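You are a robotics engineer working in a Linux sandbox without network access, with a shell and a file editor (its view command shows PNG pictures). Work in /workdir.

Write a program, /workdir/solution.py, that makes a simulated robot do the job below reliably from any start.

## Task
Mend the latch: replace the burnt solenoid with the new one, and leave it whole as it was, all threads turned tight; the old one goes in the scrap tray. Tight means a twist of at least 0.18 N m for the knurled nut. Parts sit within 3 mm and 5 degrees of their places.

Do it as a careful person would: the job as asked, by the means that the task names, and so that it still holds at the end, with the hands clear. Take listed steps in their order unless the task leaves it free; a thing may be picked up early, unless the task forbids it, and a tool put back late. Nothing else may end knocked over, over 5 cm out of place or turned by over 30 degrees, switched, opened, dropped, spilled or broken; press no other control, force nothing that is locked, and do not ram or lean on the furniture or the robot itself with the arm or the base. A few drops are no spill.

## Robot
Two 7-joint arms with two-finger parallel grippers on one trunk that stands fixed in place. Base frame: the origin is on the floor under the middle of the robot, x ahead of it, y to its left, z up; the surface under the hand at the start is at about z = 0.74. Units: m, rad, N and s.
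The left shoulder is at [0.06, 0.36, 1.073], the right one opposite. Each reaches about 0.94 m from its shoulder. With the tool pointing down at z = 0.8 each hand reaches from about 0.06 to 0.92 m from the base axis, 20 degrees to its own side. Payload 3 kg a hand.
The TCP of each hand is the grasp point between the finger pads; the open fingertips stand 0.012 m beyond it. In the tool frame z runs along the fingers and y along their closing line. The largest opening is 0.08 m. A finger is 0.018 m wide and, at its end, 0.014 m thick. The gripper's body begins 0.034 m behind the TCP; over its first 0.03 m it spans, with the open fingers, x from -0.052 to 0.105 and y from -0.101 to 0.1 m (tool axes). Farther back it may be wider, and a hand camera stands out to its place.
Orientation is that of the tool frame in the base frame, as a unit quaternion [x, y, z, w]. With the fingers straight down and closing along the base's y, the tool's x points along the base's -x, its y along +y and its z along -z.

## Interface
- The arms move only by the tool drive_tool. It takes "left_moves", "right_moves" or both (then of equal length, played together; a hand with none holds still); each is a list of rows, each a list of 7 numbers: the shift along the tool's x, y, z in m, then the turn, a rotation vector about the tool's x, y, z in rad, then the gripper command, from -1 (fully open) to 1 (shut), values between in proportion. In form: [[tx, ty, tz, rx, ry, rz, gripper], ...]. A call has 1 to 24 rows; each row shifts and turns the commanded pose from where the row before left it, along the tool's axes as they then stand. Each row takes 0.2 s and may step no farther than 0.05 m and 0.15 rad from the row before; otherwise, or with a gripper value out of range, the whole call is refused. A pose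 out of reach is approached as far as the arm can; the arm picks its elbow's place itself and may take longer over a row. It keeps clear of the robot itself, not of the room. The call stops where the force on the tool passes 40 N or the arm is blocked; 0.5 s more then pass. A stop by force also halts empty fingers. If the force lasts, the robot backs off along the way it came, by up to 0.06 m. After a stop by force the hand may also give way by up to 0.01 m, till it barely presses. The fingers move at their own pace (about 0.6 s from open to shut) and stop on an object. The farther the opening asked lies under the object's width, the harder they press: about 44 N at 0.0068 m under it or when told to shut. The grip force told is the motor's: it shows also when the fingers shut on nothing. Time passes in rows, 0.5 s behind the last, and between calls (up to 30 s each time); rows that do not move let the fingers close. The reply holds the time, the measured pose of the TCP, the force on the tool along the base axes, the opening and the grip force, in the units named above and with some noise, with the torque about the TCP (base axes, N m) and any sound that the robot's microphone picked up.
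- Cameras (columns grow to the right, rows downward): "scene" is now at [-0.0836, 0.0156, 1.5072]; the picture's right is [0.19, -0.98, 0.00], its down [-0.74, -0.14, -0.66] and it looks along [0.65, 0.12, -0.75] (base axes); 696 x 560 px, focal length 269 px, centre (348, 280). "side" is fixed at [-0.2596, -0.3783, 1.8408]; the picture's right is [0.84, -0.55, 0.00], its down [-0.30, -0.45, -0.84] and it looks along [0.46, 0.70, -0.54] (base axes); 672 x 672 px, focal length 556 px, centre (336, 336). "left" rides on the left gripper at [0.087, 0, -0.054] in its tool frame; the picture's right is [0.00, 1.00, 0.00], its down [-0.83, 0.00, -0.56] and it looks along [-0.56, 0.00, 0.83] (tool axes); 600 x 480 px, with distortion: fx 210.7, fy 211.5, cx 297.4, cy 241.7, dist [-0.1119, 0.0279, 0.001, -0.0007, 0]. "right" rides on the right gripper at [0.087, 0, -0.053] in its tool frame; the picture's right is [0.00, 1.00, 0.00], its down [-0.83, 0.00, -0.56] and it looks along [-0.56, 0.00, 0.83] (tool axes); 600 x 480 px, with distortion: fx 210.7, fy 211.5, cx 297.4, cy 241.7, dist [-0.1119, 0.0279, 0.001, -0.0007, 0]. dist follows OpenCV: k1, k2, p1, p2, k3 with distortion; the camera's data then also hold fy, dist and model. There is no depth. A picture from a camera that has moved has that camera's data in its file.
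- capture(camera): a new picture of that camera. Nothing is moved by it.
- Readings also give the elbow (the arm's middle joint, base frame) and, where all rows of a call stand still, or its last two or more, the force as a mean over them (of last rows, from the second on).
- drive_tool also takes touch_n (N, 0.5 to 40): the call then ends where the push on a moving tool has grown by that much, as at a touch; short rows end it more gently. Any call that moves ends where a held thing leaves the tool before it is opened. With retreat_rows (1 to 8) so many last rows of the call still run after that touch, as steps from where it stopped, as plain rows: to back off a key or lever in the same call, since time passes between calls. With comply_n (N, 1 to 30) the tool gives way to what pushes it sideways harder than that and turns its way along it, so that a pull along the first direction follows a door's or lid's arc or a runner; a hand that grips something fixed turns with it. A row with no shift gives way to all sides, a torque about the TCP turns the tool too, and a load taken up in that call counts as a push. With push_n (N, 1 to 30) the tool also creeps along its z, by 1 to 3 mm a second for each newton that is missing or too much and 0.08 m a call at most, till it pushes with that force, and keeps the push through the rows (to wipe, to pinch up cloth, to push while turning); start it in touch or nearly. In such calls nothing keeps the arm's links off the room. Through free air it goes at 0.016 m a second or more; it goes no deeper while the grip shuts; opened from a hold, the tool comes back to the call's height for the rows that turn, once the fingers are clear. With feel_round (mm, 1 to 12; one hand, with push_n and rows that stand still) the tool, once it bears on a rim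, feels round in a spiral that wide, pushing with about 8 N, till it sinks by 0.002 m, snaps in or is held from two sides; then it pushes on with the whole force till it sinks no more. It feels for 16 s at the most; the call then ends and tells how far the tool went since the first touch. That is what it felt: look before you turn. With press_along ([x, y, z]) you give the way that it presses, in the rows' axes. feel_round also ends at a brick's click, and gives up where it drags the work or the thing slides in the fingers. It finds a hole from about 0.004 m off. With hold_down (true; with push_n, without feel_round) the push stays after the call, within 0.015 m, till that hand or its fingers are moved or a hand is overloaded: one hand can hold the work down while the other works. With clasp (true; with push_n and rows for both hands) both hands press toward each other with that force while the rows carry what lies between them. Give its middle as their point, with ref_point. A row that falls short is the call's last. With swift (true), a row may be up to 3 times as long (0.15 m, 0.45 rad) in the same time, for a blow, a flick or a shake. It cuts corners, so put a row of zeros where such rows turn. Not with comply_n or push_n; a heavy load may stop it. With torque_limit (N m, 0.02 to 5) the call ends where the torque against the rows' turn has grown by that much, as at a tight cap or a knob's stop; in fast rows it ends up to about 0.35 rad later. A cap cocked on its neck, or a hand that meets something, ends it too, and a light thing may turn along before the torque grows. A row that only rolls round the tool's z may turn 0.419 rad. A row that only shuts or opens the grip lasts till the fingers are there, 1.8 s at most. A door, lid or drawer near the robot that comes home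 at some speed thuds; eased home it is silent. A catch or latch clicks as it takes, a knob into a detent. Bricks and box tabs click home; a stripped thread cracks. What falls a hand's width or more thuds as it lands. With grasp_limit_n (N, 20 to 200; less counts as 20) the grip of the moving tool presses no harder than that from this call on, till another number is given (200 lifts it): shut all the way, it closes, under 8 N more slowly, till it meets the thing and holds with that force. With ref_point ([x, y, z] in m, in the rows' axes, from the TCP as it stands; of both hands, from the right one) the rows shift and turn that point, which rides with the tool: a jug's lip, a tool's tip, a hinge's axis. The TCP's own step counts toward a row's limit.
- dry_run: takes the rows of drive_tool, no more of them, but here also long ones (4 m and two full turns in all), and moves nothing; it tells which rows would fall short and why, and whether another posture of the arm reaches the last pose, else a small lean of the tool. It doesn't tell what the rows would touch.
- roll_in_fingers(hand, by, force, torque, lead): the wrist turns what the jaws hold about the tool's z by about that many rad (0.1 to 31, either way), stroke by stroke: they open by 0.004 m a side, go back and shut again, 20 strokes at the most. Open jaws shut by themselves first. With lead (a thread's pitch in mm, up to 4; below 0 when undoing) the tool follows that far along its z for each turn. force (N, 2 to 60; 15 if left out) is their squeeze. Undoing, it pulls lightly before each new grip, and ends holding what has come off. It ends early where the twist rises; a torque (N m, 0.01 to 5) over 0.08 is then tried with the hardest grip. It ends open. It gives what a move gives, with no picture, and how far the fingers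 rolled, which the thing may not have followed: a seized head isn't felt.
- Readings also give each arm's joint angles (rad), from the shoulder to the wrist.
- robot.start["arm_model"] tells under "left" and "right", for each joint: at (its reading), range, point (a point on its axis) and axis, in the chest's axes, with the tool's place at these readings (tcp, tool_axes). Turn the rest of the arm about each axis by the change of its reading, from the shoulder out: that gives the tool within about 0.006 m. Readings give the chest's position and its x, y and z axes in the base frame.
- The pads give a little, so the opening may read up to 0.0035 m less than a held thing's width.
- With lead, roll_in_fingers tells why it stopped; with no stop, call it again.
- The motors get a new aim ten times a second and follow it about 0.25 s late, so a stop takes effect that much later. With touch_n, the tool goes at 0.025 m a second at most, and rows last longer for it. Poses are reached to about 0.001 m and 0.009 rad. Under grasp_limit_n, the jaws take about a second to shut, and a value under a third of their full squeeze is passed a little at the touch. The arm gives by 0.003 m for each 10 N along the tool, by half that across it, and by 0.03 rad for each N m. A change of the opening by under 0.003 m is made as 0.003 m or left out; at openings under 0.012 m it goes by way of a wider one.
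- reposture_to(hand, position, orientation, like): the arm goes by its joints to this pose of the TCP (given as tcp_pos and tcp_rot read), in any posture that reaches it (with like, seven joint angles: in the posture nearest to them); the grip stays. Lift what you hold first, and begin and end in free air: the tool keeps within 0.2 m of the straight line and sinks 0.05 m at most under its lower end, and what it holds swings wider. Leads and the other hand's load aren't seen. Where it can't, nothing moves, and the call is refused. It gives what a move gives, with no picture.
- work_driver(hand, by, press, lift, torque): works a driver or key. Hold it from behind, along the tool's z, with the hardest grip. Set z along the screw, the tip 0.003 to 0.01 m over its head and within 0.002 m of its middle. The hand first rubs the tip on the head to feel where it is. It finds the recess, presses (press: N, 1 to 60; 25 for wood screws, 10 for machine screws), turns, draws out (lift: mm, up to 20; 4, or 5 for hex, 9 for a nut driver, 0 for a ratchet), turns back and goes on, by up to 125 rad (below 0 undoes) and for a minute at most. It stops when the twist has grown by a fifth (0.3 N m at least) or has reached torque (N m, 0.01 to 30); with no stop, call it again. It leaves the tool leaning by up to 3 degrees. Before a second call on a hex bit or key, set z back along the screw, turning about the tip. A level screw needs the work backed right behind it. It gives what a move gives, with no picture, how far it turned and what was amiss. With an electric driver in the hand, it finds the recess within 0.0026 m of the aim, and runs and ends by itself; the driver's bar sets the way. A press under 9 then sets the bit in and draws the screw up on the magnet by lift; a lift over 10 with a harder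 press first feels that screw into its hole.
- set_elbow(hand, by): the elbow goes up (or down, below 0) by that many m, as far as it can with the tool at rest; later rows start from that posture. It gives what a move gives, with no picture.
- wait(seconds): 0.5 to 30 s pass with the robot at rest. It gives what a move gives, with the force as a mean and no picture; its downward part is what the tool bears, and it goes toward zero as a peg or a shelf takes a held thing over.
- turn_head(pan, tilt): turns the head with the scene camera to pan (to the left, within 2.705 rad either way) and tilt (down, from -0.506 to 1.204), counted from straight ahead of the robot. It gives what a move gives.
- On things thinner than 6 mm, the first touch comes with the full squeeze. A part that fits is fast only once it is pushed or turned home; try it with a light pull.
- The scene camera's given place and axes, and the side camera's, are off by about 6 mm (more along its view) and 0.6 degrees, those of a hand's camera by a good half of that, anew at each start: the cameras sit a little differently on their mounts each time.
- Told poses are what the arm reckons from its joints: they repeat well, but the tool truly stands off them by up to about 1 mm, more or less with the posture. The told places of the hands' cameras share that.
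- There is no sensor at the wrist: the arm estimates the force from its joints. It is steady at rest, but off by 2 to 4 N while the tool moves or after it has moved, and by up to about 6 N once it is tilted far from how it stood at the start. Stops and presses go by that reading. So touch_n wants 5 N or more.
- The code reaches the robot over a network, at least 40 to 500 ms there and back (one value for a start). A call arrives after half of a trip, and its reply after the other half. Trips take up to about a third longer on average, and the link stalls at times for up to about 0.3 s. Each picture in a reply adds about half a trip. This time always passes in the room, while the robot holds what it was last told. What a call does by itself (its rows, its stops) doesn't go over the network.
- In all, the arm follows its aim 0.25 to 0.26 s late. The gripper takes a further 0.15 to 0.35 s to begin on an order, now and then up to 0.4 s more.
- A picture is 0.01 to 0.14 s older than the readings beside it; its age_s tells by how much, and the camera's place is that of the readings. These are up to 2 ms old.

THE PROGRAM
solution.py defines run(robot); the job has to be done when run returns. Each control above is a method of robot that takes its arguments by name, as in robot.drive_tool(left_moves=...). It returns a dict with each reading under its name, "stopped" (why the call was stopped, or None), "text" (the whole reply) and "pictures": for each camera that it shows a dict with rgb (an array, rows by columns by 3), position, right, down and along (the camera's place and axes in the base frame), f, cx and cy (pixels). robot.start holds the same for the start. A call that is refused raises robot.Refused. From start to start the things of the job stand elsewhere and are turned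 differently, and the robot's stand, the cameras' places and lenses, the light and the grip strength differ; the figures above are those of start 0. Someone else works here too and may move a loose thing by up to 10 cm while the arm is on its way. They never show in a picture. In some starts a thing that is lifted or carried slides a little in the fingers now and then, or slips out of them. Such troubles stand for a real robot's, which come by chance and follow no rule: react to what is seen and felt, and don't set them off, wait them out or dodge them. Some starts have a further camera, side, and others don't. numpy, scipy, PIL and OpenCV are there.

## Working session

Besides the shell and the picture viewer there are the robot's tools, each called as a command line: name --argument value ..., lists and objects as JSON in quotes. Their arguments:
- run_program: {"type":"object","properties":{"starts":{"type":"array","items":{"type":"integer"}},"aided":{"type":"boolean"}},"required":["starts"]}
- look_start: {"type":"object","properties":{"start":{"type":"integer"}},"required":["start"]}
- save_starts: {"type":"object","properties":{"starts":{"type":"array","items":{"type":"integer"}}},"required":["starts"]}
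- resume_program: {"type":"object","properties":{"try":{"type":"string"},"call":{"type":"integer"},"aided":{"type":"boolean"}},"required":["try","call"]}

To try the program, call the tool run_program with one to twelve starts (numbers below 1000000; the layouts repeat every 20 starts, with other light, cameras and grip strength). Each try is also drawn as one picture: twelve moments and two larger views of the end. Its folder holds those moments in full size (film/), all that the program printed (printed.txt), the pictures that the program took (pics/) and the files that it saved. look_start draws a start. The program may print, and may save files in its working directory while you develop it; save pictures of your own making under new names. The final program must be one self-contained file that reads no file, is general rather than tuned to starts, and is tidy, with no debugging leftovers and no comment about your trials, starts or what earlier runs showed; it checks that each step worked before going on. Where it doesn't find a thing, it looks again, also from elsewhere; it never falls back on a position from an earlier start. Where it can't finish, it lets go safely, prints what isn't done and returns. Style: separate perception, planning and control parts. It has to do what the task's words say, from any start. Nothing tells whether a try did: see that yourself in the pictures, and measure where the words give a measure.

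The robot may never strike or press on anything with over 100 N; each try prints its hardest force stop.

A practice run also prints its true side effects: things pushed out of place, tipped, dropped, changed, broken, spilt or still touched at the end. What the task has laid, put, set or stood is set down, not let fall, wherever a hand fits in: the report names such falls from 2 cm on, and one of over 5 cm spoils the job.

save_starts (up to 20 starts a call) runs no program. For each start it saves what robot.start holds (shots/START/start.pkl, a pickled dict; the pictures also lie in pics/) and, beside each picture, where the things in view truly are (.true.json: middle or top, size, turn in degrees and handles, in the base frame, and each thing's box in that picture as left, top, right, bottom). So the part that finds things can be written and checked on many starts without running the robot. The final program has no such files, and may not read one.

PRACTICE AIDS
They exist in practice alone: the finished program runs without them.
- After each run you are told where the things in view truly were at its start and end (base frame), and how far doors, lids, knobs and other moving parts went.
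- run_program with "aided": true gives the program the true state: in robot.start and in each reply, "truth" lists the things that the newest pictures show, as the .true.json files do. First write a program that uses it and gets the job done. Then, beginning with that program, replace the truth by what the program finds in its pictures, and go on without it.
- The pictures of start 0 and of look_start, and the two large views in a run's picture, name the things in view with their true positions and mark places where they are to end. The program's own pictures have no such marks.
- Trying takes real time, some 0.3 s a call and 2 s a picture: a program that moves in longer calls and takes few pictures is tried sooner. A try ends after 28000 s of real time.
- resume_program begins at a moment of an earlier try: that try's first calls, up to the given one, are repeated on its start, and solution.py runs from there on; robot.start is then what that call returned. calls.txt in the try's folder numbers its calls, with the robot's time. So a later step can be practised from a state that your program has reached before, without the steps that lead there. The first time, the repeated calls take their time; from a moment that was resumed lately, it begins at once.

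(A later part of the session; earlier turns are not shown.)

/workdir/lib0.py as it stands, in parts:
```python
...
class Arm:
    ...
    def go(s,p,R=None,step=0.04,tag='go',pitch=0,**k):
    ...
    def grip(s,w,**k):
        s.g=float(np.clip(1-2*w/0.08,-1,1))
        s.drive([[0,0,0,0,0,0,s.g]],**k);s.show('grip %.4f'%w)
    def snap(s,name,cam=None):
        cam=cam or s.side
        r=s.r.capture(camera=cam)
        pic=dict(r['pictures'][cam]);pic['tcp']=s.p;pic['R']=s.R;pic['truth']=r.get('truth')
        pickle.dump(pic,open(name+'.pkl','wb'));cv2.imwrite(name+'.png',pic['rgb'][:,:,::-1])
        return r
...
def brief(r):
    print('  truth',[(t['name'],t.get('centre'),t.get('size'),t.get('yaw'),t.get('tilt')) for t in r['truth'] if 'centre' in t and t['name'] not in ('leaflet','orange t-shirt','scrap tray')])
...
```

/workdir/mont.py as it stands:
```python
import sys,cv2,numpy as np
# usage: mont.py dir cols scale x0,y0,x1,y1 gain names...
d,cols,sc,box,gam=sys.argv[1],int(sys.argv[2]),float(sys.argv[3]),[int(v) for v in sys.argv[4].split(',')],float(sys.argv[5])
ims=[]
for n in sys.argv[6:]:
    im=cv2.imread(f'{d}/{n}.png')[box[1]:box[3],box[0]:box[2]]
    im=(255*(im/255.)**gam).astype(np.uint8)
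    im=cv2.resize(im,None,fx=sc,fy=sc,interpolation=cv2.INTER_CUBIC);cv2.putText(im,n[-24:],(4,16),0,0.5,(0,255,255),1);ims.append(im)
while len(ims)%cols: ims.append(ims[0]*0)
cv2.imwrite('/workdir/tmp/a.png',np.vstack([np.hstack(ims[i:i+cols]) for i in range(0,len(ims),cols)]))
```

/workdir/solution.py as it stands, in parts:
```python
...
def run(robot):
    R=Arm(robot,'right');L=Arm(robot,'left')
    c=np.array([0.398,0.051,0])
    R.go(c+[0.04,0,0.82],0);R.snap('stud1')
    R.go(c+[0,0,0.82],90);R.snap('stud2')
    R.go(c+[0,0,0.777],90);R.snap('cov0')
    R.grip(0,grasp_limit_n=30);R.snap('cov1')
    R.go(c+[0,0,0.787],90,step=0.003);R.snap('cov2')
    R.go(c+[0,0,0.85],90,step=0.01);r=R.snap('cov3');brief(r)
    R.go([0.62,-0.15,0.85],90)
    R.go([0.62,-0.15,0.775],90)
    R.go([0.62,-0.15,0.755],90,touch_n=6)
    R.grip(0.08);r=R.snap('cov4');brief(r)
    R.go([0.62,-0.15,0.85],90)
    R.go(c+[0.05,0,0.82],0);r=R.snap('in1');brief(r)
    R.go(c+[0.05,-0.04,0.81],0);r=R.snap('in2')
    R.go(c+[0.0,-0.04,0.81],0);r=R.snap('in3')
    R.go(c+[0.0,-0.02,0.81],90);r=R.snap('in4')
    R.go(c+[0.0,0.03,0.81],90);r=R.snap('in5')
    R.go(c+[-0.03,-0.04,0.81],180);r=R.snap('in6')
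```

View /workdir/tmp/a.png

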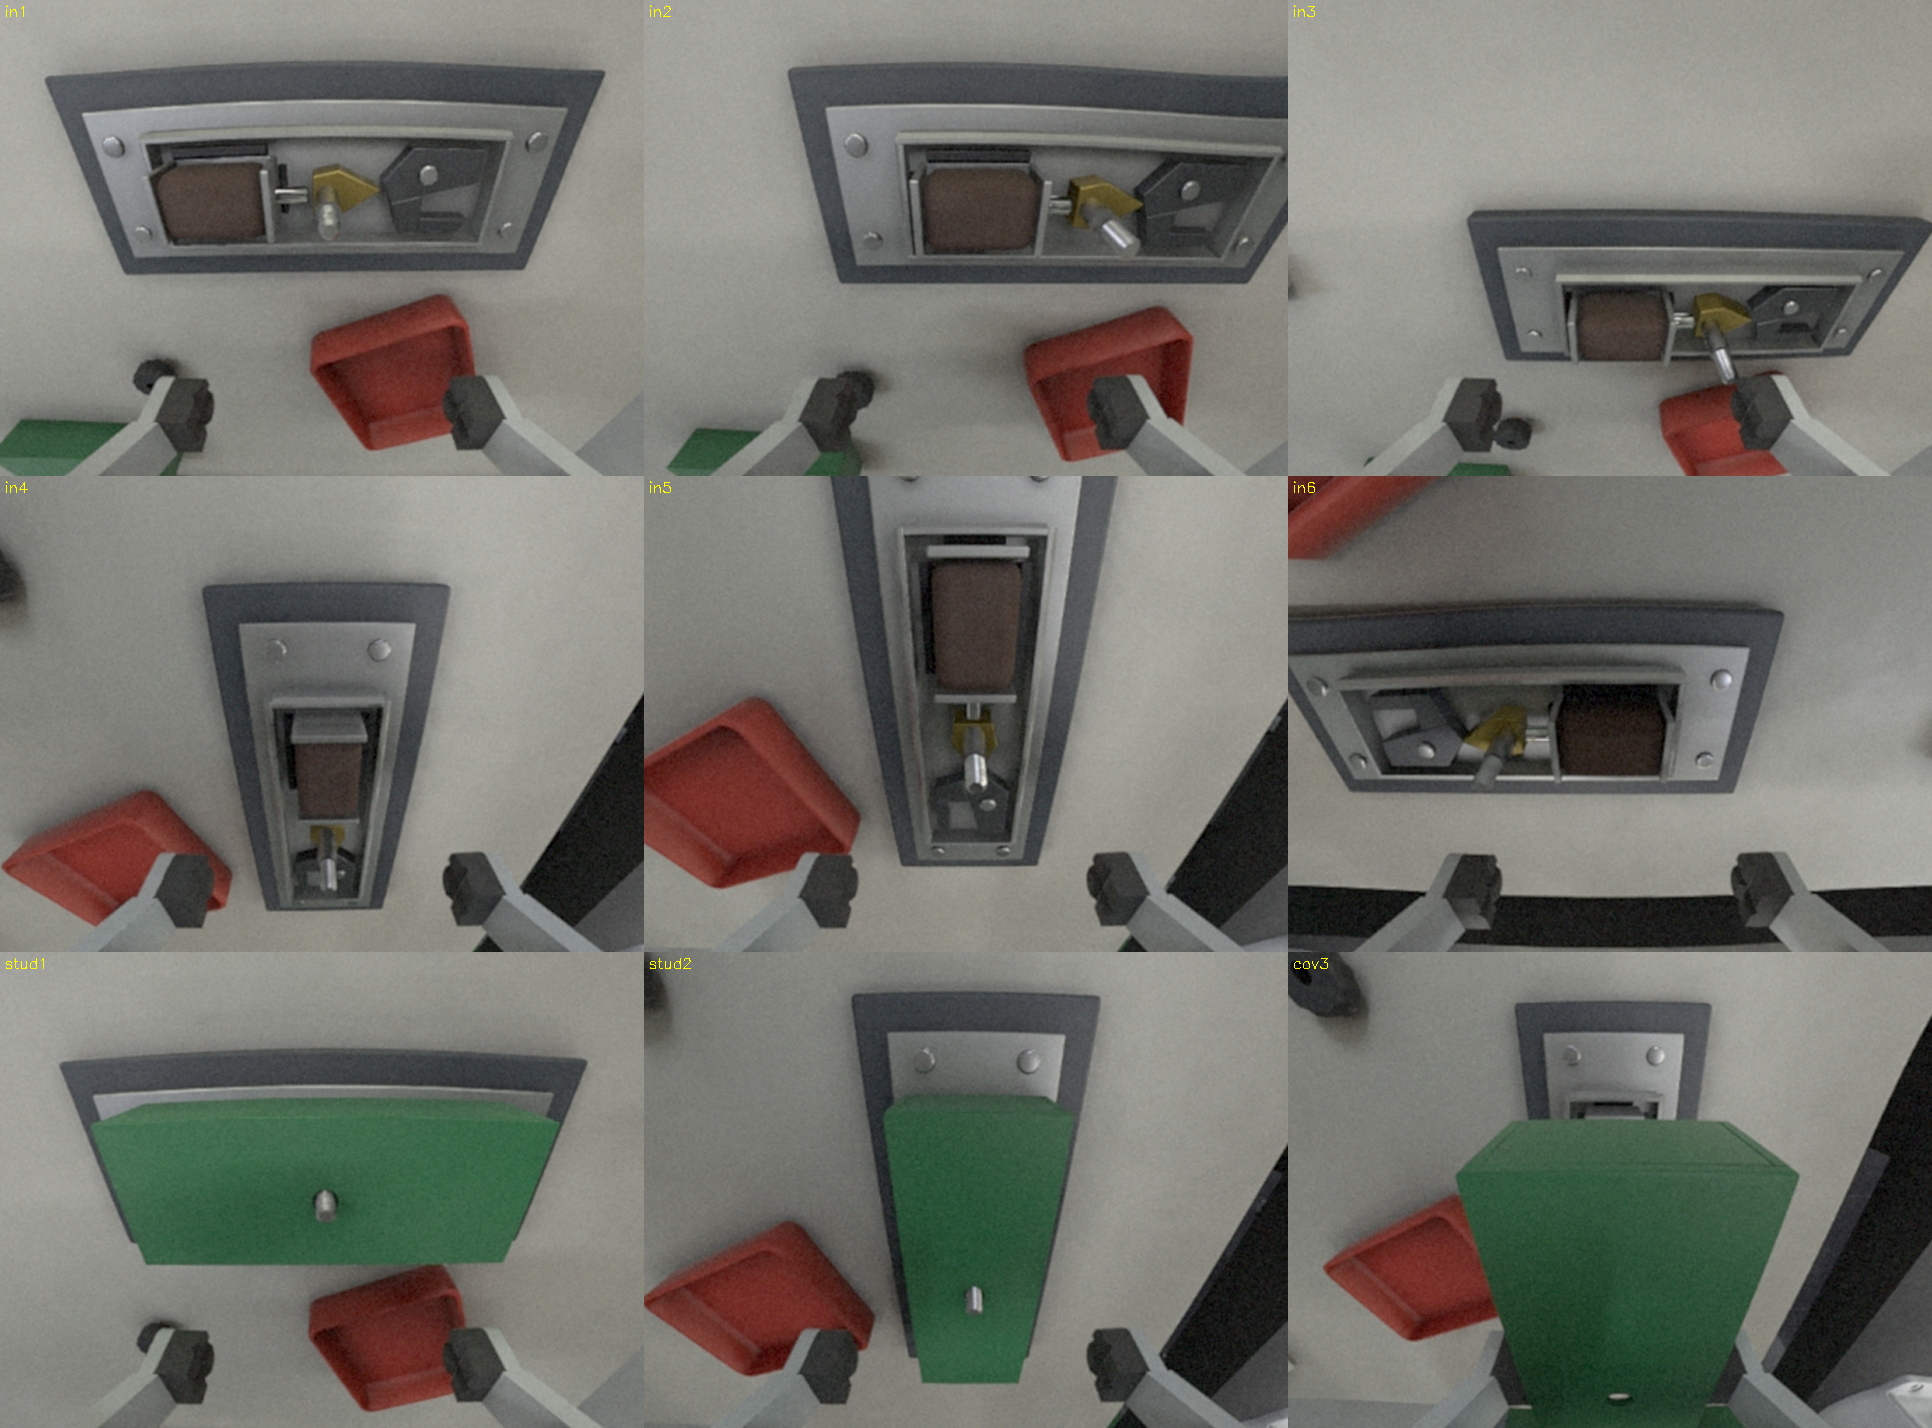

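```bash
cd /workdir; tail -3 runs/006_start3/calls.txt; cat > body.py <<'E'
def run(robot):
    R=Arm(robot,'right');L=Arm(robot,'left')
    c=np.array([0.398,0.051,0])
    R.go(c+[0.0,-0.038,0.82],90);R.grip(0.042)
    R.go(c+[0.0,-0.038,0.79],90);R.snap('o0')
    R.go(c+[0.0,-0.038,0.777],90,touch_n=8);R.snap('o1')
    R.grip(0,grasp_limit_n=40);r=R.snap('o2');brief(r)
    R.go(c+[0.0,-0.038,0.787],90,step=0.003);r=R.snap('o3');brief(r)
    R.go(c+[0.0,-0.038,0.81],90,step=0.01);r=R.snap('o4');brief(r)
    R.go([0.522,0.1,0.81],113)
    R.go([0.522,0.1,0.775],113)
    R.go([0.522,0.1,0.76],113,touch_n=6)
    R.grip(0.04);r=R.snap('o5');brief(r)
    R.go([0.522,0.1,0.83],90);R.grip(0.08)
    R.go(c+[0.0,0.03,0.81],90);r=R.snap('e1')
    R.go(c+[0.0,-0.038,0.81],90);r=R.snap('e2')
    R.go(c+[-0.03,-0.04,0.81],180);r=R.snap('e3')
    R.go(c+[-0.07,-0.04,0.80],180);r=R.snap('e4')
    R.go(c+[-0.05,-0.0,0.83],135);r=R.snap('e5')
    R.go(c+[0.05,0.0,0.83],45);r=R.snap('e6')
    R.go(c+[0.07,-0.04,0.80],0);r=R.snap('e7')
    R.go(c+[0.0,-0.04,0.81],0);r=R.snap('e8')
    R.go(c+[0.03,-0.08,0.81],-60);r=R.snap('e9')
E
cat lib0.py body.py > solution.py
```

```text
64 282.9 s capture
65 286.0 s drive_tool
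66 286.2 s capture
```

resume_program --try "runs/006_start3" --call 66 --aided true

```text
start 3: the program ran to its end; ended at 317 s after 37 calls; force stops 5, the hardest at 59 N; side effects: none; picture: runs/007_start3/film.png
truly, at the start (base frame, m): solenoid middle [0.387, -0.186, 0.752], turned 102.0 degrees; latch cover middle [0.398, 0.051, 0.769], turned -90.0 degrees; knurled nut middle [0.398, 0.051, 0.793], turned -90.0 degrees; scrap tray top [0.522, 0.1, 0.744], turned 23.0 degrees; scrap tray middle [0.522, 0.1, 0.752], turned 23.0 degrees; leaflet middle [0.804, 0.018, 0.873], turned -95.0 degrees; orange t-shirt middle [0.397, -0.456, 0.763], its own corners (two of the hem, then the upper outer ends) [[0.308, -0.476, 0.742], [0.378, -0.535, 0.755], [0.452, -0.544, 0.751], [0.362, -0.355, 0.741]], the middle of its top edge [0.504, -0.489, 0.754], 24% lying open
truly, at the end (base frame, m): solenoid middle [0.387, -0.186, 0.752], turned 102.0 degrees; latch cover middle [0.397, 0.051, 0.769], turned -90.0 degrees; knurled nut middle [0.487, -0.015, 0.748], turned -176.0 degrees; scrap tray top [0.522, 0.1, 0.744], turned 23.0 degrees; scrap tray middle [0.522, 0.1, 0.752], turned 23.0 degrees; leaflet middle [0.807, 0.019, 0.873], turned -95.0 degrees; orange t-shirt middle [0.397, -0.456, 0.763], its own corners (two of the hem, then the upper outer ends) [[0.308, -0.476, 0.742], [0.378, -0.535, 0.755], [0.452, -0.544, 0.751], [0.362, -0.355, 0.741]], the middle of its top edge [0.504, -0.489, 0.754], 24% lying open
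-0.4] T [0.24, 0.0, -0.06] open 0.0 ff 29.5 stop None pics []
go [0.522 0.1   0.775] t 295.4 p [0.5223, 0.0996, 0.7748] rot [ -0.14  -0.41 113.  ] F [0.0, -0.4, -1.6] T [0.08, 0.09, 0.01] open 0.0 ff 29.5 stop None pics []
go [0.522 0.1   0.76 ] t 296.6 p [0.522, 0.101, 0.7603] rot [  0.27   0.   113.1 ] F [-0.3, -0.1, 0.7] T [0.08, 0.01, 0.01] open 0.0 ff 30.1 stop None pics []
grip 0.0400 t 297.8 p [0.5219, 0.101, 0.7603] rot [  0.27   0.   113.1 ] F [0.0, 0.0, 0.6] T [0.06, 0.04, 0.02] open 0.04 ff 0.1 stop None pics []
  truth [('solenoid', [0.387, -0.186, 0.752], [0.052, 0.024, 0.024], 102.0, 0), ('latch cover', [0.397, 0.051, 0.769], [0.136, 0.052, 0.032], -90.0, 0), ('knurled nut', [0.487, -0.015, 0.748], [0.026, 0.026, 0.016], -176.0, 0)]
go [0.522 0.1   0.83 ] t 299.0 p [0.5223, 0.0992, 0.8296] rot [ 0.   -0.13 89.68] F [0.4, 1.0, -0.9] T [-0.07, 0.13, -0.09] open 0.04 ff 0.0 stop None pics []
grip 0.0800 t 300.2 p [0.5219, 0.0999, 0.8296] rot [ 0.   -0.13 89.68] F [0.0, 0.6, 0.4] T [0.0, 0.04, -0.14] open 0.08 ff 0.1 stop None pics []
go [0.398 0.081 0.81 ] t 301.6 p [0.3981, 0.0796, 0.8102] rot [-0.38  0.13 90.08] F [1.3, 0.7, -0.6] T [0.02, 0.2, -0.01] open 0.08 ff 0.0 stop None pics []
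go [0.398 0.013 0.81 ] t 302.6 p [0.3975, 0.0141, 0.8091] rot [ 0.38 -0.25 90.16] F [0.4, 0.7, -0.6] T [0.14, 0.16, -0.11] open 0.08 ff 0.1 stop None pics []
go [0.368 0.011 0.81 ] t 305.7 p [0.3681, 0.0106, 0.8107] rot [   0.36   -0.36 -179.66] F [1.6, -0.4, 0.1] T [0.15, 0.06, 0.06] open 0.08 ff 0.1 stop None pics []
go [0.328 0.011 0.8  ] t 306.8 p [0.328, 0.0112, 0.8001] rot [  0.36   0.36 179.54] F [1.4, 0.3, -0.6] T [0.1, 0.21, -0.04] open 0.08 ff 0.1 stop None pics []
go [0.348 0.051 0.83 ] t 308.7 p [0.3478, 0.0515, 0.8305] rot [ -0.15  -0.44 134.82] F [0.4, 0.2, -1.3] T [0.15, 0.01, -0.11] open 0.08 ff 0.1 stop None pics []
go [0.448 0.051 0.83 ] t 311.8 p [0.4481, 0.0514, 0.8292] rot [ 0.12  0.35 45.18] F [-0.4, 0.3, -0.3] T [0.07, 0.11, -0.07] open 0.08 ff 0.1 stop None pics []
go [0.468 0.011 0.8  ] t 313.7 p [0.4691, 0.0102, 0.7997] rot [-0.23 -0.11 -0.23] F [-2.5, 1.4, -0.2] T [0.01, -0.11, -0.1] open 0.08 ff 0.1 stop None pics []
go [0.398 0.011 0.81 ] t 314.8 p [0.3977, 0.0104, 0.8109] rot [ 0.34 -0.11  0.34] F [1.2, 0.2, -0.8] T [0.06, 0.24, -0.13] open 0.08 ff 0.0 stop None pics []
go [ 0.428 -0.029  0.81 ] t 317.1 p [0.4274, -0.0286, 0.8095] rot [ -0.12   0.12 -60.16] F [0.5, 0.4, -1.2] T [0.13, 0.07, -0.03] open 0.08 ff 0.0 stop None pics []
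```

```bash
cd /workdir; cut -c1-330 runs/007_start3/printed.txt | head -8; sed -n '24,70p' runs/007_start3/calls.txt | tr '\n' ';'; echo; sed -n '24,70p' runs/006_start3/calls.txt | tr '\n' ';'
```

```text
go [0.398 0.013 0.82 ] t 284.3 p [0.4397, 0.0483, 0.8023] rot [-0.98 -4.77 70.56] F [1.2, 3.6, -3.4] T [0.04, -0.11, -0.09] open 0.0797 ff 0.0 stop stopped in row 2 (right hand): the force on the tool passed its limit at 43 N (the readings are from after the stop); the commanded pose is now the measured one pics []
grip 0.0420 t 286.2 p [0.4404, 0.0467, 0.8028] rot [-0.73 -4.52 70.65] F [0.7, 0.3, -1.4] T [0.04, 0.11, -0.1] open 0.0415 ff 0.1 stop None pics []
go [0.398 0.013 0.79 ] t 287.4 p [0.4002, 0.0178, 0.7974] rot [ 0.25 -0.38 89.84] F [4.1, 7.9, 12.3] T [0.18, 0.38, -0.21] open 0.0412 ff 0.0 stop None pics []
go [0.398 0.013 0.777] t 288.5 p [0.3993, 0.0161, 0.7973] rot [ 0.    0.13 90.  ] F [-0.1, 1.2, 0.9] T [-0.06, 0.03, -0.06] open 0.0415 ff 0.9 stop stopped in row 1 (right hand): the force on the tool changed by as much as was asked; the commanded pose now lies on the row's line, as far along as the tool got pics []
grip 0.0000 t 290.5 p [0.3989, 0.0156, 0.7974] rot [ 0.    0.13 90.  ] F [-0.8, 0.2, -0.6] T [0.15, -0.1, -0.11] open 0.0 ff 29.4 stop None pics []
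  truth [('solenoid', [0.387, -0.186, 0.752], [0.052, 0.024, 0.024], 102.0, 0), ('latch cover', [0.397, 0.051, 0.769], [0.136, 0.052, 0.032], -90.0, 0), ('knurled nut', [0.487, -0.015, 0.748], [0.026, 0.026, 0.016], -176.0, 0)]
go [0.398 0.013 0.787] t 292.0 p [0.3987, 0.0155, 0.797] rot [-0.13 -0.25 90.  ] F [-4.3, -0.1, 22.8] T [-0.01, 0.05, -0.1] open 0.0 ff 28.9 stop None pics []
  truth [('solenoid', [0.387, -0.186, 0.752], [0.052, 0.024, 0.024], 102.0, 0), ('latch cover', [0.398, 0.051, 0.769], [0.136, 0.052, 0.032], -90.0, 0), ('knurled nut', [0.487, -0.015, 0.748], [0.026, 0.026, 0.016], -176.0, 0)]
24 185.1 s capture;25 219.5 s roll_in_fingers;26 238.9 s roll_in_fingers;27 240.2 s drive_tool;28 240.3 s capture;29 242.0 s drive_tool;30 242.9 s drive_tool;31 244.3 s drive_tool;32 245.7 s drive_tool;33 245.8 s capture;34 247.0 s drive_tool;35 248.1 s drive_tool;36 253.5 s drive_tool;37 256.1 s drive_tool;38 256.1 s capture;39 259.4 s drive_tool;40 259.5 s capture;41 260.5 s drive_tool;42 260.6 s capture;43 262.4 s drive_tool;44 262.5 s capture;45 263.9 s drive_tool;46 264.0 s capture;47 265.3 s drive_tool;48 265.3 s capture;49 267.6 s drive_tool;50 268.8 s drive_tool;51 269.8 s drive_tool;52 271.4 s drive_tool;53 271.6 s capture;54 272.8 s drive_tool;55 275.8 s drive_tool;56 275.9 s capture;57 276.9 s drive_tool;58 276.9 s capture;59 278.2 s drive_tool;60 278.2 s capture;61 279.8 s drive_tool;62 279.9 s capture;63 280.9 s drive_tool;64 281.0 s capture;65 283.1 s drive_tool;66 283.3 s capture;67 284.3 s drive_tool;68 286.2 s drive_tool;69 287.4 s drive_tool;70 287.5 s capture;
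24 185.1 s capture;25 219.5 s roll_in_fingers;26 238.9 s roll_in_fingers;27 240.2 s drive_tool;28 240.3 s capture;29 242.0 s drive_tool;30 242.9 s drive_tool;31 244.3 s drive_tool;32 245.7 s drive_tool;33 245.8 s capture;34 247.0 s drive_tool;35 248.1 s drive_tool;36 253.5 s drive_tool;37 256.1 s drive_tool;38 256.1 s capture;39 259.4 s drive_tool;40 259.5 s capture;41 260.5 s drive_tool;42 260.6 s capture;43 262.4 s drive_tool;44 262.5 s capture;45 263.9 s drive_tool;46 264.0 s capture;47 266.0 s drive_tool;48 266.1 s capture;49 268.3 s drive_tool;50 269.2 s drive_tool;51 270.6 s drive_tool;52 271.9 s drive_tool;53 272.2 s capture;54 273.6 s drive_tool;55 276.5 s drive_tool;56 276.6 s capture;57 277.6 s drive_tool;58 277.7 s capture;59 278.7 s drive_tool;60 278.8 s capture;61 281.8 s drive_tool;62 281.9 s capture;63 282.9 s drive_tool;64 282.9 s capture;65 286.0 s drive_tool;66 286.2 s capture;
```

View /workdir/runs/007_start3/film.png

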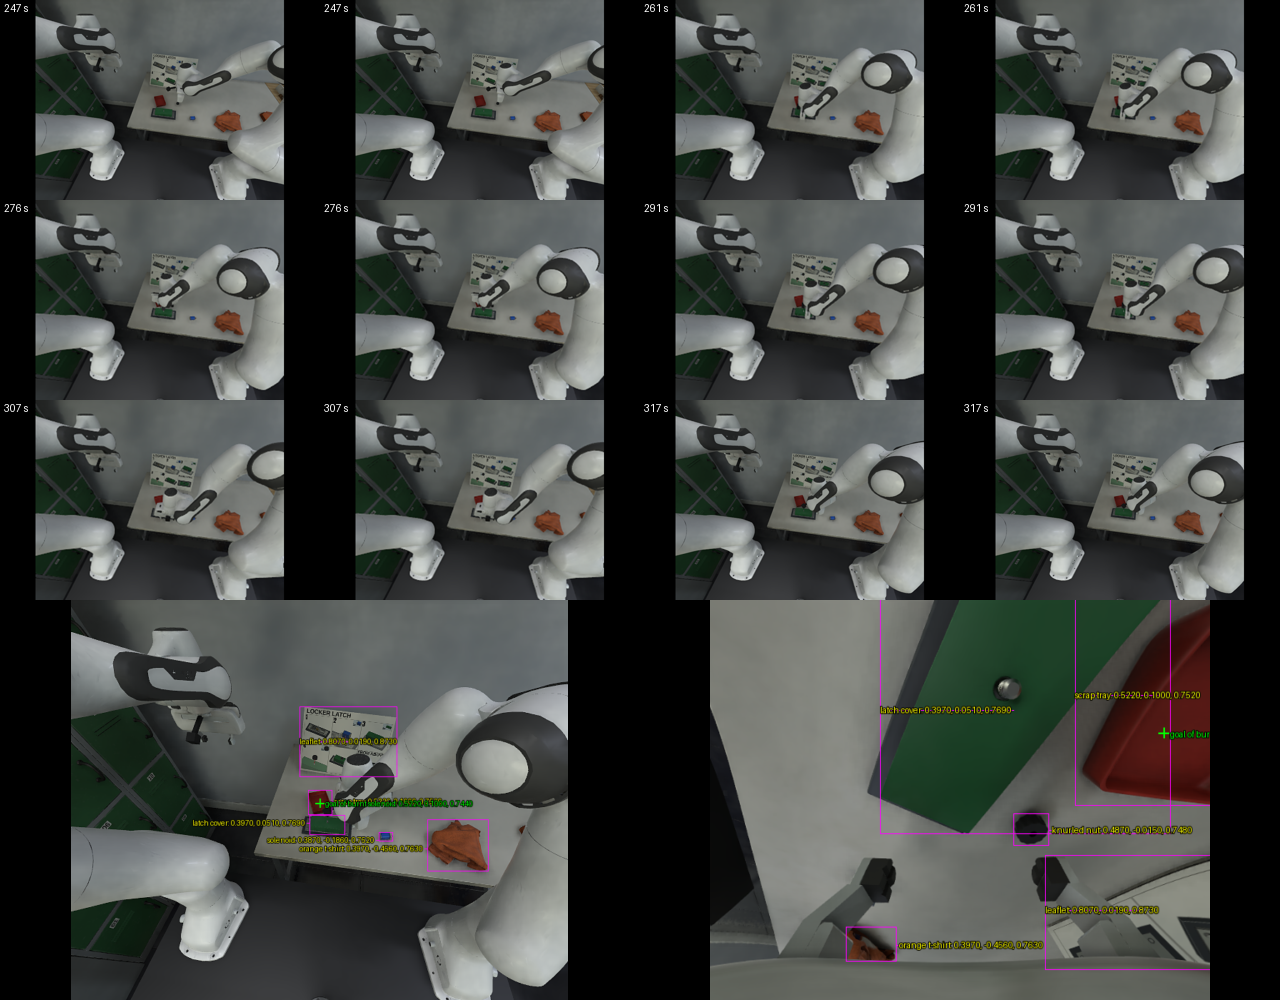

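```bash
cd /workdir; python3 - <<'E'
b=open('body.py').read()
b=b.replace("    R.go(c+[0.0,-0.038,0.82],90);R.grip(0.042)","""    R.go(c+[0,0,0.82],90)
    R.go(c+[0,0,0.777],90)
    R.grip(0,grasp_limit_n=30)
    for z in (0.782,0.787,0.795,0.805,0.815,0.83):
        R.go(c+[0,0,z],90,step=0.003)
        if R.last['stopped']: return
    R.go([0.62,-0.15,0.83],90)
    R.go([0.62,-0.15,0.775],90)
    R.go([0.62,-0.15,0.755],90,touch_n=6)
    R.grip(0.08);r=R.snap('cov4');brief(r)
    R.go([0.62,-0.15,0.83],90)
    R.go(c+[0.0,-0.038,0.82],90);R.grip(0.042)""")
open('body.py','w').write(b)
E
cat lib0.py body.py > solution.py
```

```text
(no output)
```

resume_program --try "runs/005_start3" --call 35 --aided true

```text
start 3: the program ran to its end; ended at 305 s after 52 calls; force stops 0; side effects: none; picture: runs/008_start3/film.png
truly, at the start (base frame, m): solenoid middle [0.387, -0.186, 0.752], turned 102.0 degrees; latch cover middle [0.398, 0.051, 0.769], turned -90.0 degrees; knurled nut middle [0.398, 0.051, 0.793], turned -90.0 degrees; scrap tray top [0.522, 0.1, 0.744], turned 23.0 degrees; scrap tray middle [0.522, 0.1, 0.752], turned 23.0 degrees; leaflet middle [0.804, 0.018, 0.873], turned -95.0 degrees; orange t-shirt middle [0.397, -0.456, 0.763], its own corners (two of the hem, then the upper outer ends) [[0.308, -0.476, 0.742], [0.378, -0.535, 0.755], [0.452, -0.544, 0.751], [0.362, -0.355, 0.741]], the middle of its top edge [0.504, -0.489, 0.754], 24% lying open
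truly, at the end (base frame, m): solenoid middle [0.387, -0.186, 0.752], turned 102.0 degrees; latch cover middle [0.62, -0.151, 0.756], turned -90.0 degrees; knurled nut middle [0.519, -0.06, 0.748], turned -178.0 degrees; burnt solenoid middle [0.519, 0.106, 0.756], turned -67.0 degrees; scrap tray top [0.523, 0.101, 0.744], turned 23.0 degrees; scrap tray middle [0.523, 0.101, 0.752], turned 23.0 degrees; leaflet middle [0.804, 0.018, 0.873], turned -95.0 degrees; orange t-shirt middle [0.397, -0.456, 0.763], its own corners (two of the hem, then the upper outer ends) [[0.308, -0.476, 0.742], [0.378, -0.535, 0.755], [0.452, -0.544, 0.751], [0.362, -0.355, 0.741]], the middle of its top edge [0.504, -0.489, 0.754], 24% lying open
.5221, 0.0998, 0.7681] rot [ -0.14   0.14 113.26] F [-0.6, -0.2, 1.3] T [0.11, 0.05, -0.12] open 0.0236 ff 38.1 stop stopped in row 1 (right hand): the force on the tool changed by as much as was asked; the commanded pose now lies on the row's line, as far along as the tool got pics []
grip 0.0400 t 285.4 p [0.522, 0.0998, 0.768] rot [ -0.14   0.14 113.26] F [-0.6, 0.6, 0.4] T [0.06, 0.04, -0.12] open 0.0394 ff 0.0 stop None pics []
  truth [('solenoid', [0.387, -0.186, 0.752], [0.052, 0.024, 0.024], 102.0, 0), ('latch cover', [0.62, -0.151, 0.756], [0.136, 0.052, 0.032], -90.0, 0), ('knurled nut', [0.519, -0.06, 0.748], [0.026, 0.026, 0.016], -178.0, 0), ('burnt solenoid', [0.519, 0.106, 0.756], [0.052, 0.024, 0.024], -67.0, 0)]
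go [0.522 0.1   0.83 ] t 286.6 p [0.5216, 0.1004, 0.8294] rot [ 0.   -0.25 89.84] F [0.5, 0.2, -1.3] T [0.12, 0.14, -0.11] open 0.0394 ff 0.1 stop None pics []
grip 0.0800 t 287.8 p [0.5218, 0.1002, 0.8303] rot [ 0.   -0.25 90.  ] F [0.3, 0.9, -1.7] T [0.0, 0.13, -0.11] open 0.0794 ff 0.2 stop None pics []
go [0.398 0.081 0.81 ] t 289.2 p [0.3973, 0.081, 0.8096] rot [ 0.13 -0.38 89.84] F [1.0, 0.9, -1.6] T [0.02, 0.16, -0.12] open 0.0794 ff 0.0 stop None pics []
go [0.398 0.013 0.81 ] t 290.2 p [0.3984, 0.0131, 0.8108] rot [ 0.13  0.13 90.16] F [-0.3, 1.3, -1.7] T [-0.09, 0.12, -0.11] open 0.0794 ff 0.1 stop None pics []
go [0.368 0.011 0.81 ] t 293.5 p [0.368, 0.0112, 0.8096] rot [  0.18   0.72 180.  ] F [1.2, -1.3, -0.6] T [0.26, 0.15, 0.03] open 0.0794 ff 0.1 stop None pics []
go [0.328 0.011 0.8  ] t 294.6 p [0.3284, 0.011, 0.7998] rot [  0.18  -0.36 179.88] F [1.4, -0.7, -0.7] T [0.31, 0.18, 0.06] open 0.0794 ff 0.1 stop None pics []
go [0.348 0.051 0.83 ] t 296.5 p [0.3475, 0.0512, 0.8302] rot [  0.    -0.15 134.97] F [-0.5, -0.8, -0.6] T [0.13, -0.02, -0.06] open 0.0794 ff 0.1 stop None pics []
go [0.448 0.051 0.83 ] t 299.6 p [0.448, 0.0513, 0.8304] rot [ 0.12  0.   44.77] F [-0.2, 0.3, 0.2] T [0.07, 0.05, -0.07] open 0.0794 ff 0.1 stop None pics []
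go [0.468 0.011 0.8  ] t 301.4 p [0.4687, 0.011, 0.7998] rot [ 0.   -0.11  0.  ] F [0.1, 1.9, -0.3] T [-0.08, 0.12, 0.0] open 0.0794 ff 0.1 stop None pics []
go [0.398 0.011 0.81 ] t 302.5 p [0.398, 0.0101, 0.8095] rot [ 0.   -0.34  0.11] F [0.9, 0.2, 0.1] T [0.19, 0.14, -0.07] open 0.0794 ff 0.0 stop None pics []
go [ 0.428 -0.029  0.81 ] t 304.8 p [0.4283, -0.0289, 0.8101] rot [ -0.72   0.24 -60.  ] F [0.3, 0.3, -0.2] T [0.04, 0.09, -0.1] open 0.0794 ff 0.1 stop None pics []
```

```bash
cd /workdir; cut -c1-250 runs/008_start3/printed.txt | head -22
```

```text
go [0.398 0.051 0.82 ] t 253.3 p [0.3992, 0.0512, 0.8199] rot [ 0.13  0.25 89.59] F [2.9, 0.5, -1.9] T [0.02, 0.29, 0.06] open 0.0797 ff 0.1 stop None pics []
go [0.398 0.051 0.777] t 254.3 p [0.3969, 0.0514, 0.777] rot [-0.25  0.   89.84] F [-0.2, 1.2, 0.3] T [-0.11, 0.05, 0.07] open 0.0797 ff 0.0 stop None pics []
grip 0.0000 t 256.1 p [0.3974, 0.0516, 0.7771] rot [-0.13 -0.13 90.16] F [1.1, 0.7, 0.6] T [-0.03, 0.21, -0.01] open 0.0518 ff 29.6 stop None pics []
go [0.398 0.051 0.782] t 257.0 p [0.3975, 0.0512, 0.7811] rot [-0.13 -0.13 90.16] F [0.9, 1.5, -2.8] T [0.09, 0.15, -0.12] open 0.0518 ff 30.3 stop None pics []
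go [0.398 0.051 0.787] t 258.0 p [0.3985, 0.0506, 0.7878] rot [ 0.13  0.38 89.68] F [0.9, 1.6, -3.3] T [0.08, 0.2, -0.16] open 0.0518 ff 30.0 stop None pics []
go [0.398 0.051 0.795] t 259.2 p [0.3979, 0.0504, 0.7947] rot [-0.13 -0.13 90.16] F [0.8, 0.7, -2.6] T [-0.03, 0.15, -0.17] open 0.0518 ff 30.6 stop None pics []
go [0.398 0.051 0.805] t 260.5 p [0.3974, 0.0515, 0.8046] rot [-0.13 -0.13 90.16] F [0.9, -0.3, -2.9] T [0.14, 0.17, -0.17] open 0.0518 ff 30.3 stop None pics []
go [0.398 0.051 0.815] t 261.9 p [0.3989, 0.0509, 0.8155] rot [ 0.13  0.13 89.84] F [-0.3, -0.1, -1.9] T [0.12, 0.05, -0.12] open 0.0518 ff 30.1 stop None pics []
go [0.398 0.051 0.83 ] t 263.5 p [0.3981, 0.0512, 0.8294] rot [ 0.13  0.13 89.84] F [1.0, 0.8, -1.6] T [0.01, 0.08, -0.2] open 0.0518 ff 30.7 stop None pics []
go [ 0.62 -0.15  0.83] t 265.6 p [0.6202, -0.1502, 0.8304] rot [ 0.13 -0.25 90.  ] F [0.3, 1.5, -0.1] T [0.01, 0.05, -0.12] open 0.0518 ff 30.3 stop None pics []
go [ 0.62  -0.15   0.775] t 266.6 p [0.6205, -0.1497, 0.7758] rot [-0.13 -0.25 89.84] F [0.4, -0.2, -0.3] T [0.13, 0.07, -0.05] open 0.0518 ff 30.1 stop None pics []
go [ 0.62  -0.15   0.755] t 268.0 p [0.6197, -0.1494, 0.7638] rot [ 0.   -0.13 90.  ] F [-0.8, 0.6, -0.4] T [0.17, 0.05, -0.02] open 0.0518 ff 30.6 stop stopped in row 1 (right hand): the force on the tool changed by as much as was asked; the command
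grip 0.0800 t 269.2 p [0.6199, -0.1503, 0.764] rot [ 0.   -0.13 90.  ] F [0.1, 0.4, -0.2] T [0.04, 0.18, 0.01] open 0.0797 ff 0.1 stop None pics []
  truth [('solenoid', [0.387, -0.186, 0.752], [0.052, 0.024, 0.024], 102.0, 0), ('latch cover', [0.62, -0.151, 0.756], [0.136, 0.052, 0.032], -90.0, 0), ('knurled nut', [0.519, -0.06, 0.748], [0.026, 0.026, 0.016], -178.0, 0), ('burnt solenoid', [0.3
go [ 0.62 -0.15  0.83] t 270.3 p [0.6195, -0.1495, 0.8293] rot [-0.25  0.51 89.84] F [0.8, 0.7, -0.6] T [0.02, 0.11, -0.04] open 0.0797 ff 0.1 stop None pics []
go [0.398 0.013 0.82 ] t 272.3 p [0.3969, 0.011, 0.821] rot [ 0.    0.   90.16] F [0.6, -0.6, -0.8] T [0.23, 0.18, -0.02] open 0.0797 ff 0.0 stop None pics []
grip 0.0420 t 274.2 p [0.3971, 0.0121, 0.8209] rot [ 0.13 -0.13 90.32] F [0.0, 0.2, -1.1] T [0.12, 0.12, -0.02] open 0.0418 ff 0.0 stop None pics []
go [0.398 0.013 0.79 ] t 275.0 p [0.3977, 0.0131, 0.79] rot [ 0.13  0.   90.32] F [0.2, -0.2, -0.3] T [0.2, 0.06, 0.05] open 0.0418 ff 0.0 stop None pics []
go [0.398 0.013 0.777] t 276.2 p [0.3984, 0.0125, 0.7769] rot [ 0.13 -0.13 89.84] F [-0.2, 1.6, 0.6] T [0.03, 0.09, 0.01] open 0.0418 ff 0.1 stop None pics []
grip 0.0000 t 278.0 p [0.3983, 0.0125, 0.7769] rot [ 0.13 -0.13 89.84] F [-0.2, 1.6, 0.2] T [0.01, 0.11, 0.02] open 0.0236 ff 38.4 stop None pics []
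  truth [('solenoid', [0.387, -0.186, 0.752], [0.052, 0.024, 0.024], 102.0, 0), ('latch cover', [0.62, -0.151, 0.756], [0.136, 0.052, 0.032], -90.0, 0), ('knurled nut', [0.519, -0.06, 0.748], [0.026, 0.026, 0.016], -178.0, 0), ('burnt solenoid', [0.3
go [0.398 0.013 0.787] t 279.5 p [0.3979, 0.013, 0.7873] rot [-0.25  0.25 89.68] F [0.1, -0.2, -3.0] T [0.13, 0.05, -0.09] open 0.0236 ff 38.3 stop None pics []
```

```bash
cd /workdir; python3 mont.py runs/008_start3 3 1.4 70,60,530,400 0.7 o0 o2 o4 o5 e1 e2 e3 e4 e7
```

```text
(no output)
```

View /workdir/tmp/a.png

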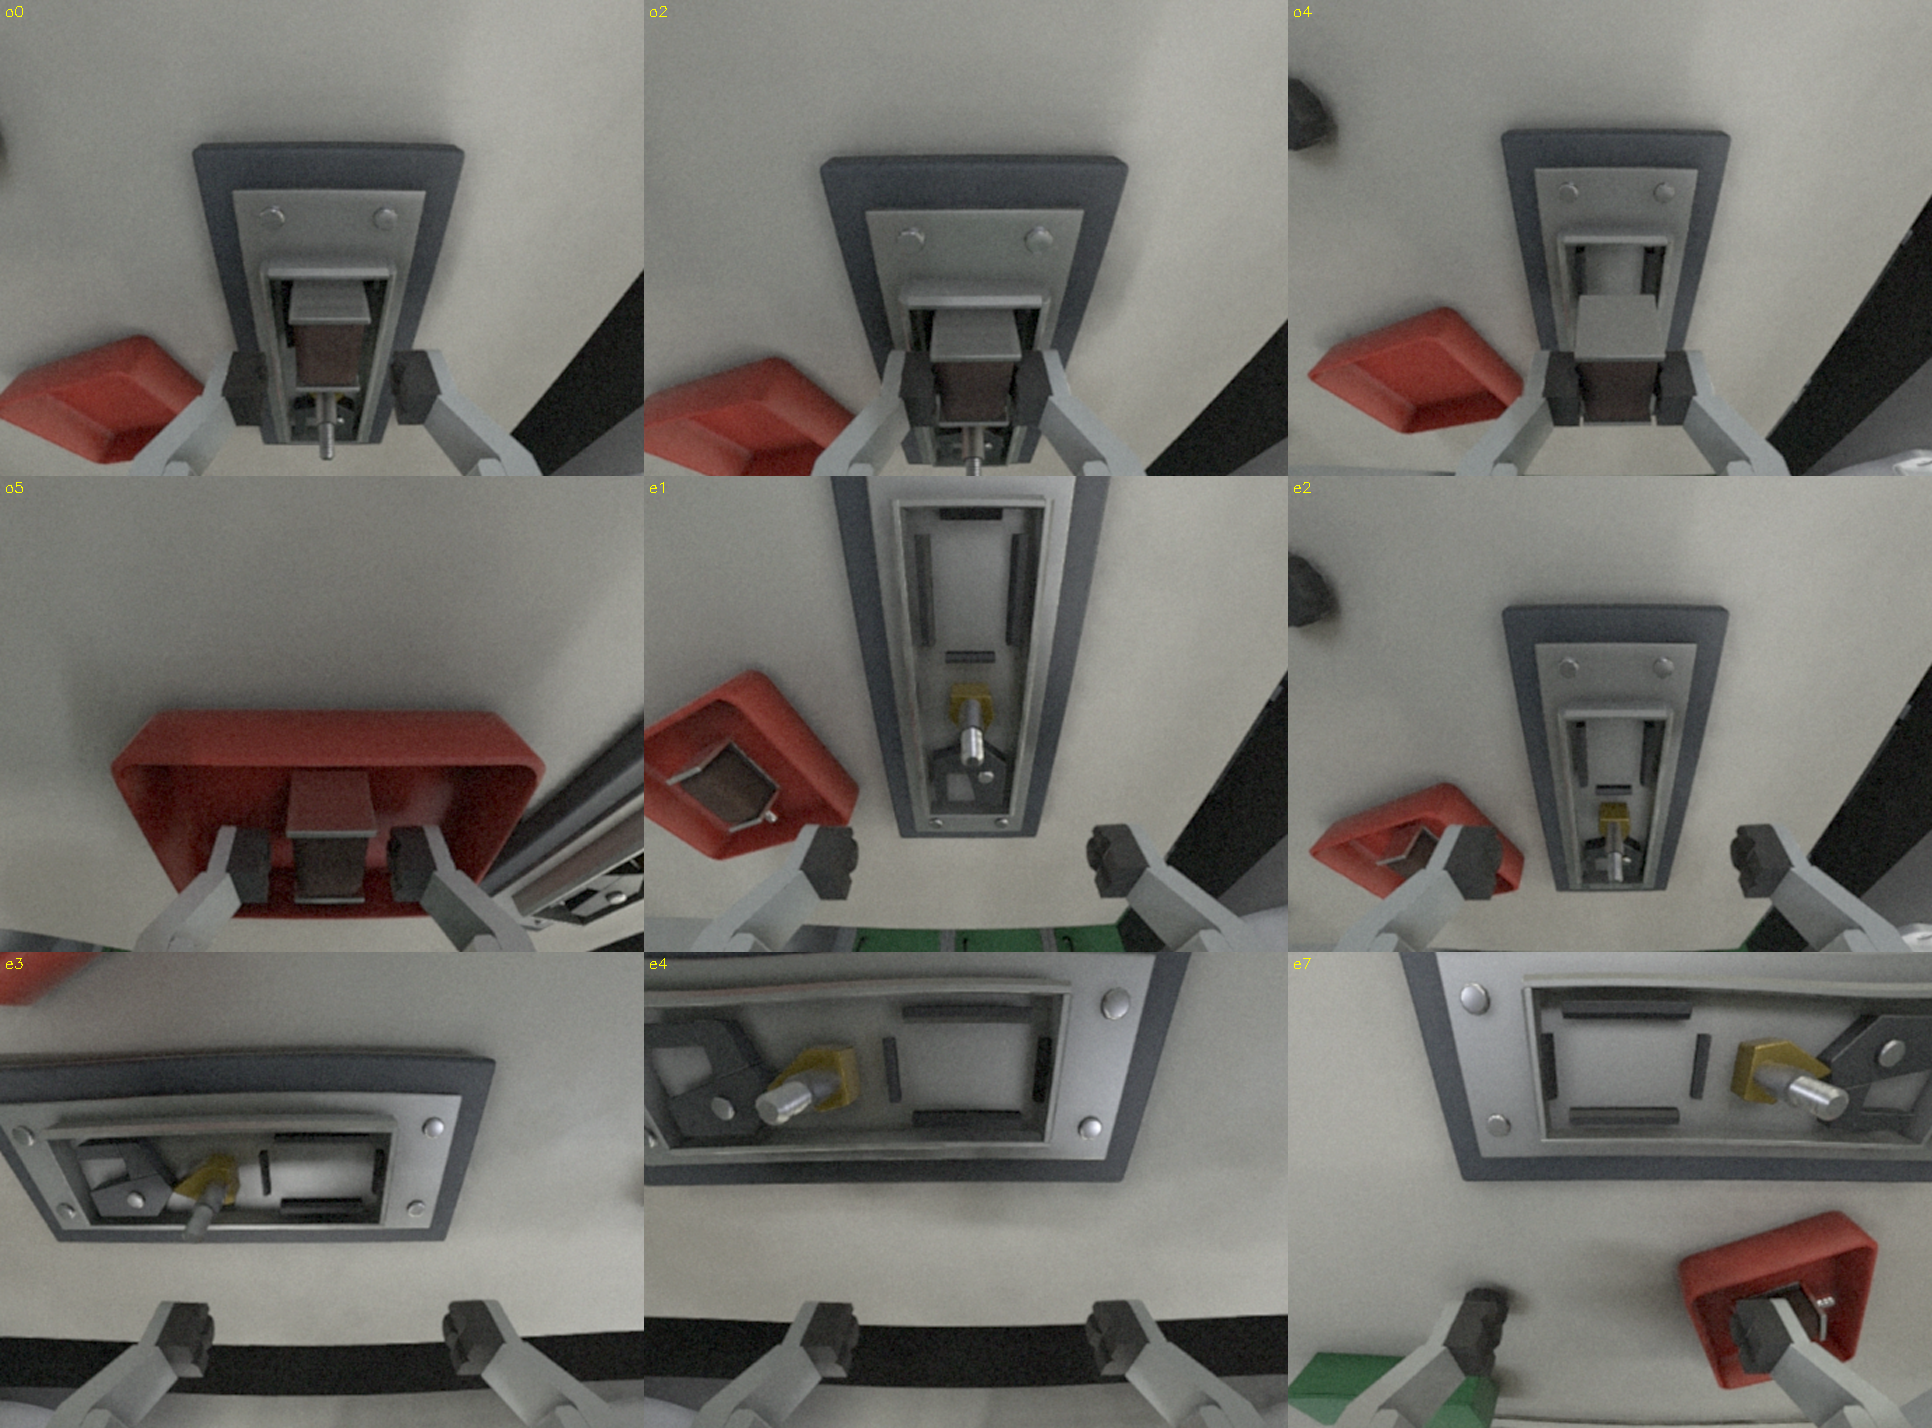

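```bash
cd /workdir; cat > fit0.py <<'E'
import numpy as np, cv2, pickle
from scipy.spatial.transform import Rotation as Rot
from scipy.optimize import least_squares
from scipy import ndimage as ndi
class V:
    def __init__(s,path):
        p=pickle.load(open(path,'rb')) if isinstance(path,str) else path
        s.d=p;s.name=path if isinstance(path,str) else ''
        s.rgb=p['rgb'];s.pos=np.array(p['position']);s.R=Rot.from_matrix(np.c_[p['right'],p['down'],p['along']]).as_matrix()
        s.f=np.array([p['f'],p.get('fy',p['f'])]);s.c=np.array([p['cx'],p['cy']]);s.k=np.array(p.get('dist',np.zeros(5)))
        s.gray=s.rgb.astype(np.float32).mean(2)
    def cam(s,P,m): 
        return ((P-s.pos)@s.R-m[:3])@Rot.from_rotvec(m[3:6]).as_matrix()
    def proj(s,P,m):
        q=s.cam(P,m);x=q[...,0]/q[...,2];y=q[...,1]/q[...,2];r=x*x+y*y;k=s.k
        g=1+k[0]*r+k[1]*r*r+k[4]*r**3
        return np.stack([x*g+2*k[2]*x*y+k[3]*(r+2*x*x),y*g+k[2]*(r+2*y*y)+2*k[3]*x*y],-1)*s.f+s.c
def ortho(v,m,c,z,hx,hy,res=0.0002):
    xs=np.arange(-hx,hx,res);ys=np.arange(-hy,hy,res)
    X,Y=np.meshgrid(xs,ys,indexing='ij')
    uv=v.proj(np.stack([X+c[0],Y+c[1],X*0+z],-1),m).astype(np.float32)
    im=cv2.remap(v.rgb,uv[...,0],uv[...,1],cv2.INTER_CUBIC)
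    im=(255*(im/255.)**0.7).astype(np.uint8)[:,:,::-1].copy()
    for a in np.arange(-0.12,0.121,0.01):
        i=int(round((a+hx)/res));j=int(round((a+hy)/res))
        cv2.line(im,(0,i),(8,i),(0,255,255),1);cv2.line(im,(j,0),(j,8),(0,255,255),1)
        for b in np.arange(-0.12,0.121,0.01):
            cv2.circle(im,(int(round((b+hy)/res)),i),1,(0,255,255),-1)
    return im
E
python3 - <<'E'
from fit0 import *
m=np.zeros(6)
for n in ['in1','in4','in6']:
    v=V(f'runs/006_start3/{n}.pkl');R=v.d['R'];print(R.T@(v.pos-v.d['tcp']),np.round(R.T@v.R,4).T.tolist(),v.d['age_s'])
c=[0.398,0.051]
ims=[ortho(V(p),m,c,0.753,0.055,0.125) for p in ['runs/006_start3/in1.pkl','runs/008_start3/e7.pkl','runs/008_start3/e4.pkl']]
cv2.imwrite('tmp/a.png',np.vstack(ims))
E
```

```text
[ 0.08588262 -0.00037164 -0.05424451] [[0.0009, 1.0, 0.0005], [-0.8267, 0.001, -0.5626], [-0.5626, 0.0001, 0.8267]] 0.082
[ 0.0864261  -0.00090347 -0.05423977] [[-0.001, 1.0, 0.001], [-0.8262, -0.0002, -0.5634], [-0.5634, -0.0013, 0.8262]] 0.091
[ 0.08741571  0.00057643 -0.0537552 ] [[-0.0029, 1.0, 0.0002], [-0.8259, -0.0023, -0.5638], [-0.5638, -0.0018, 0.8259]] 0.093
```

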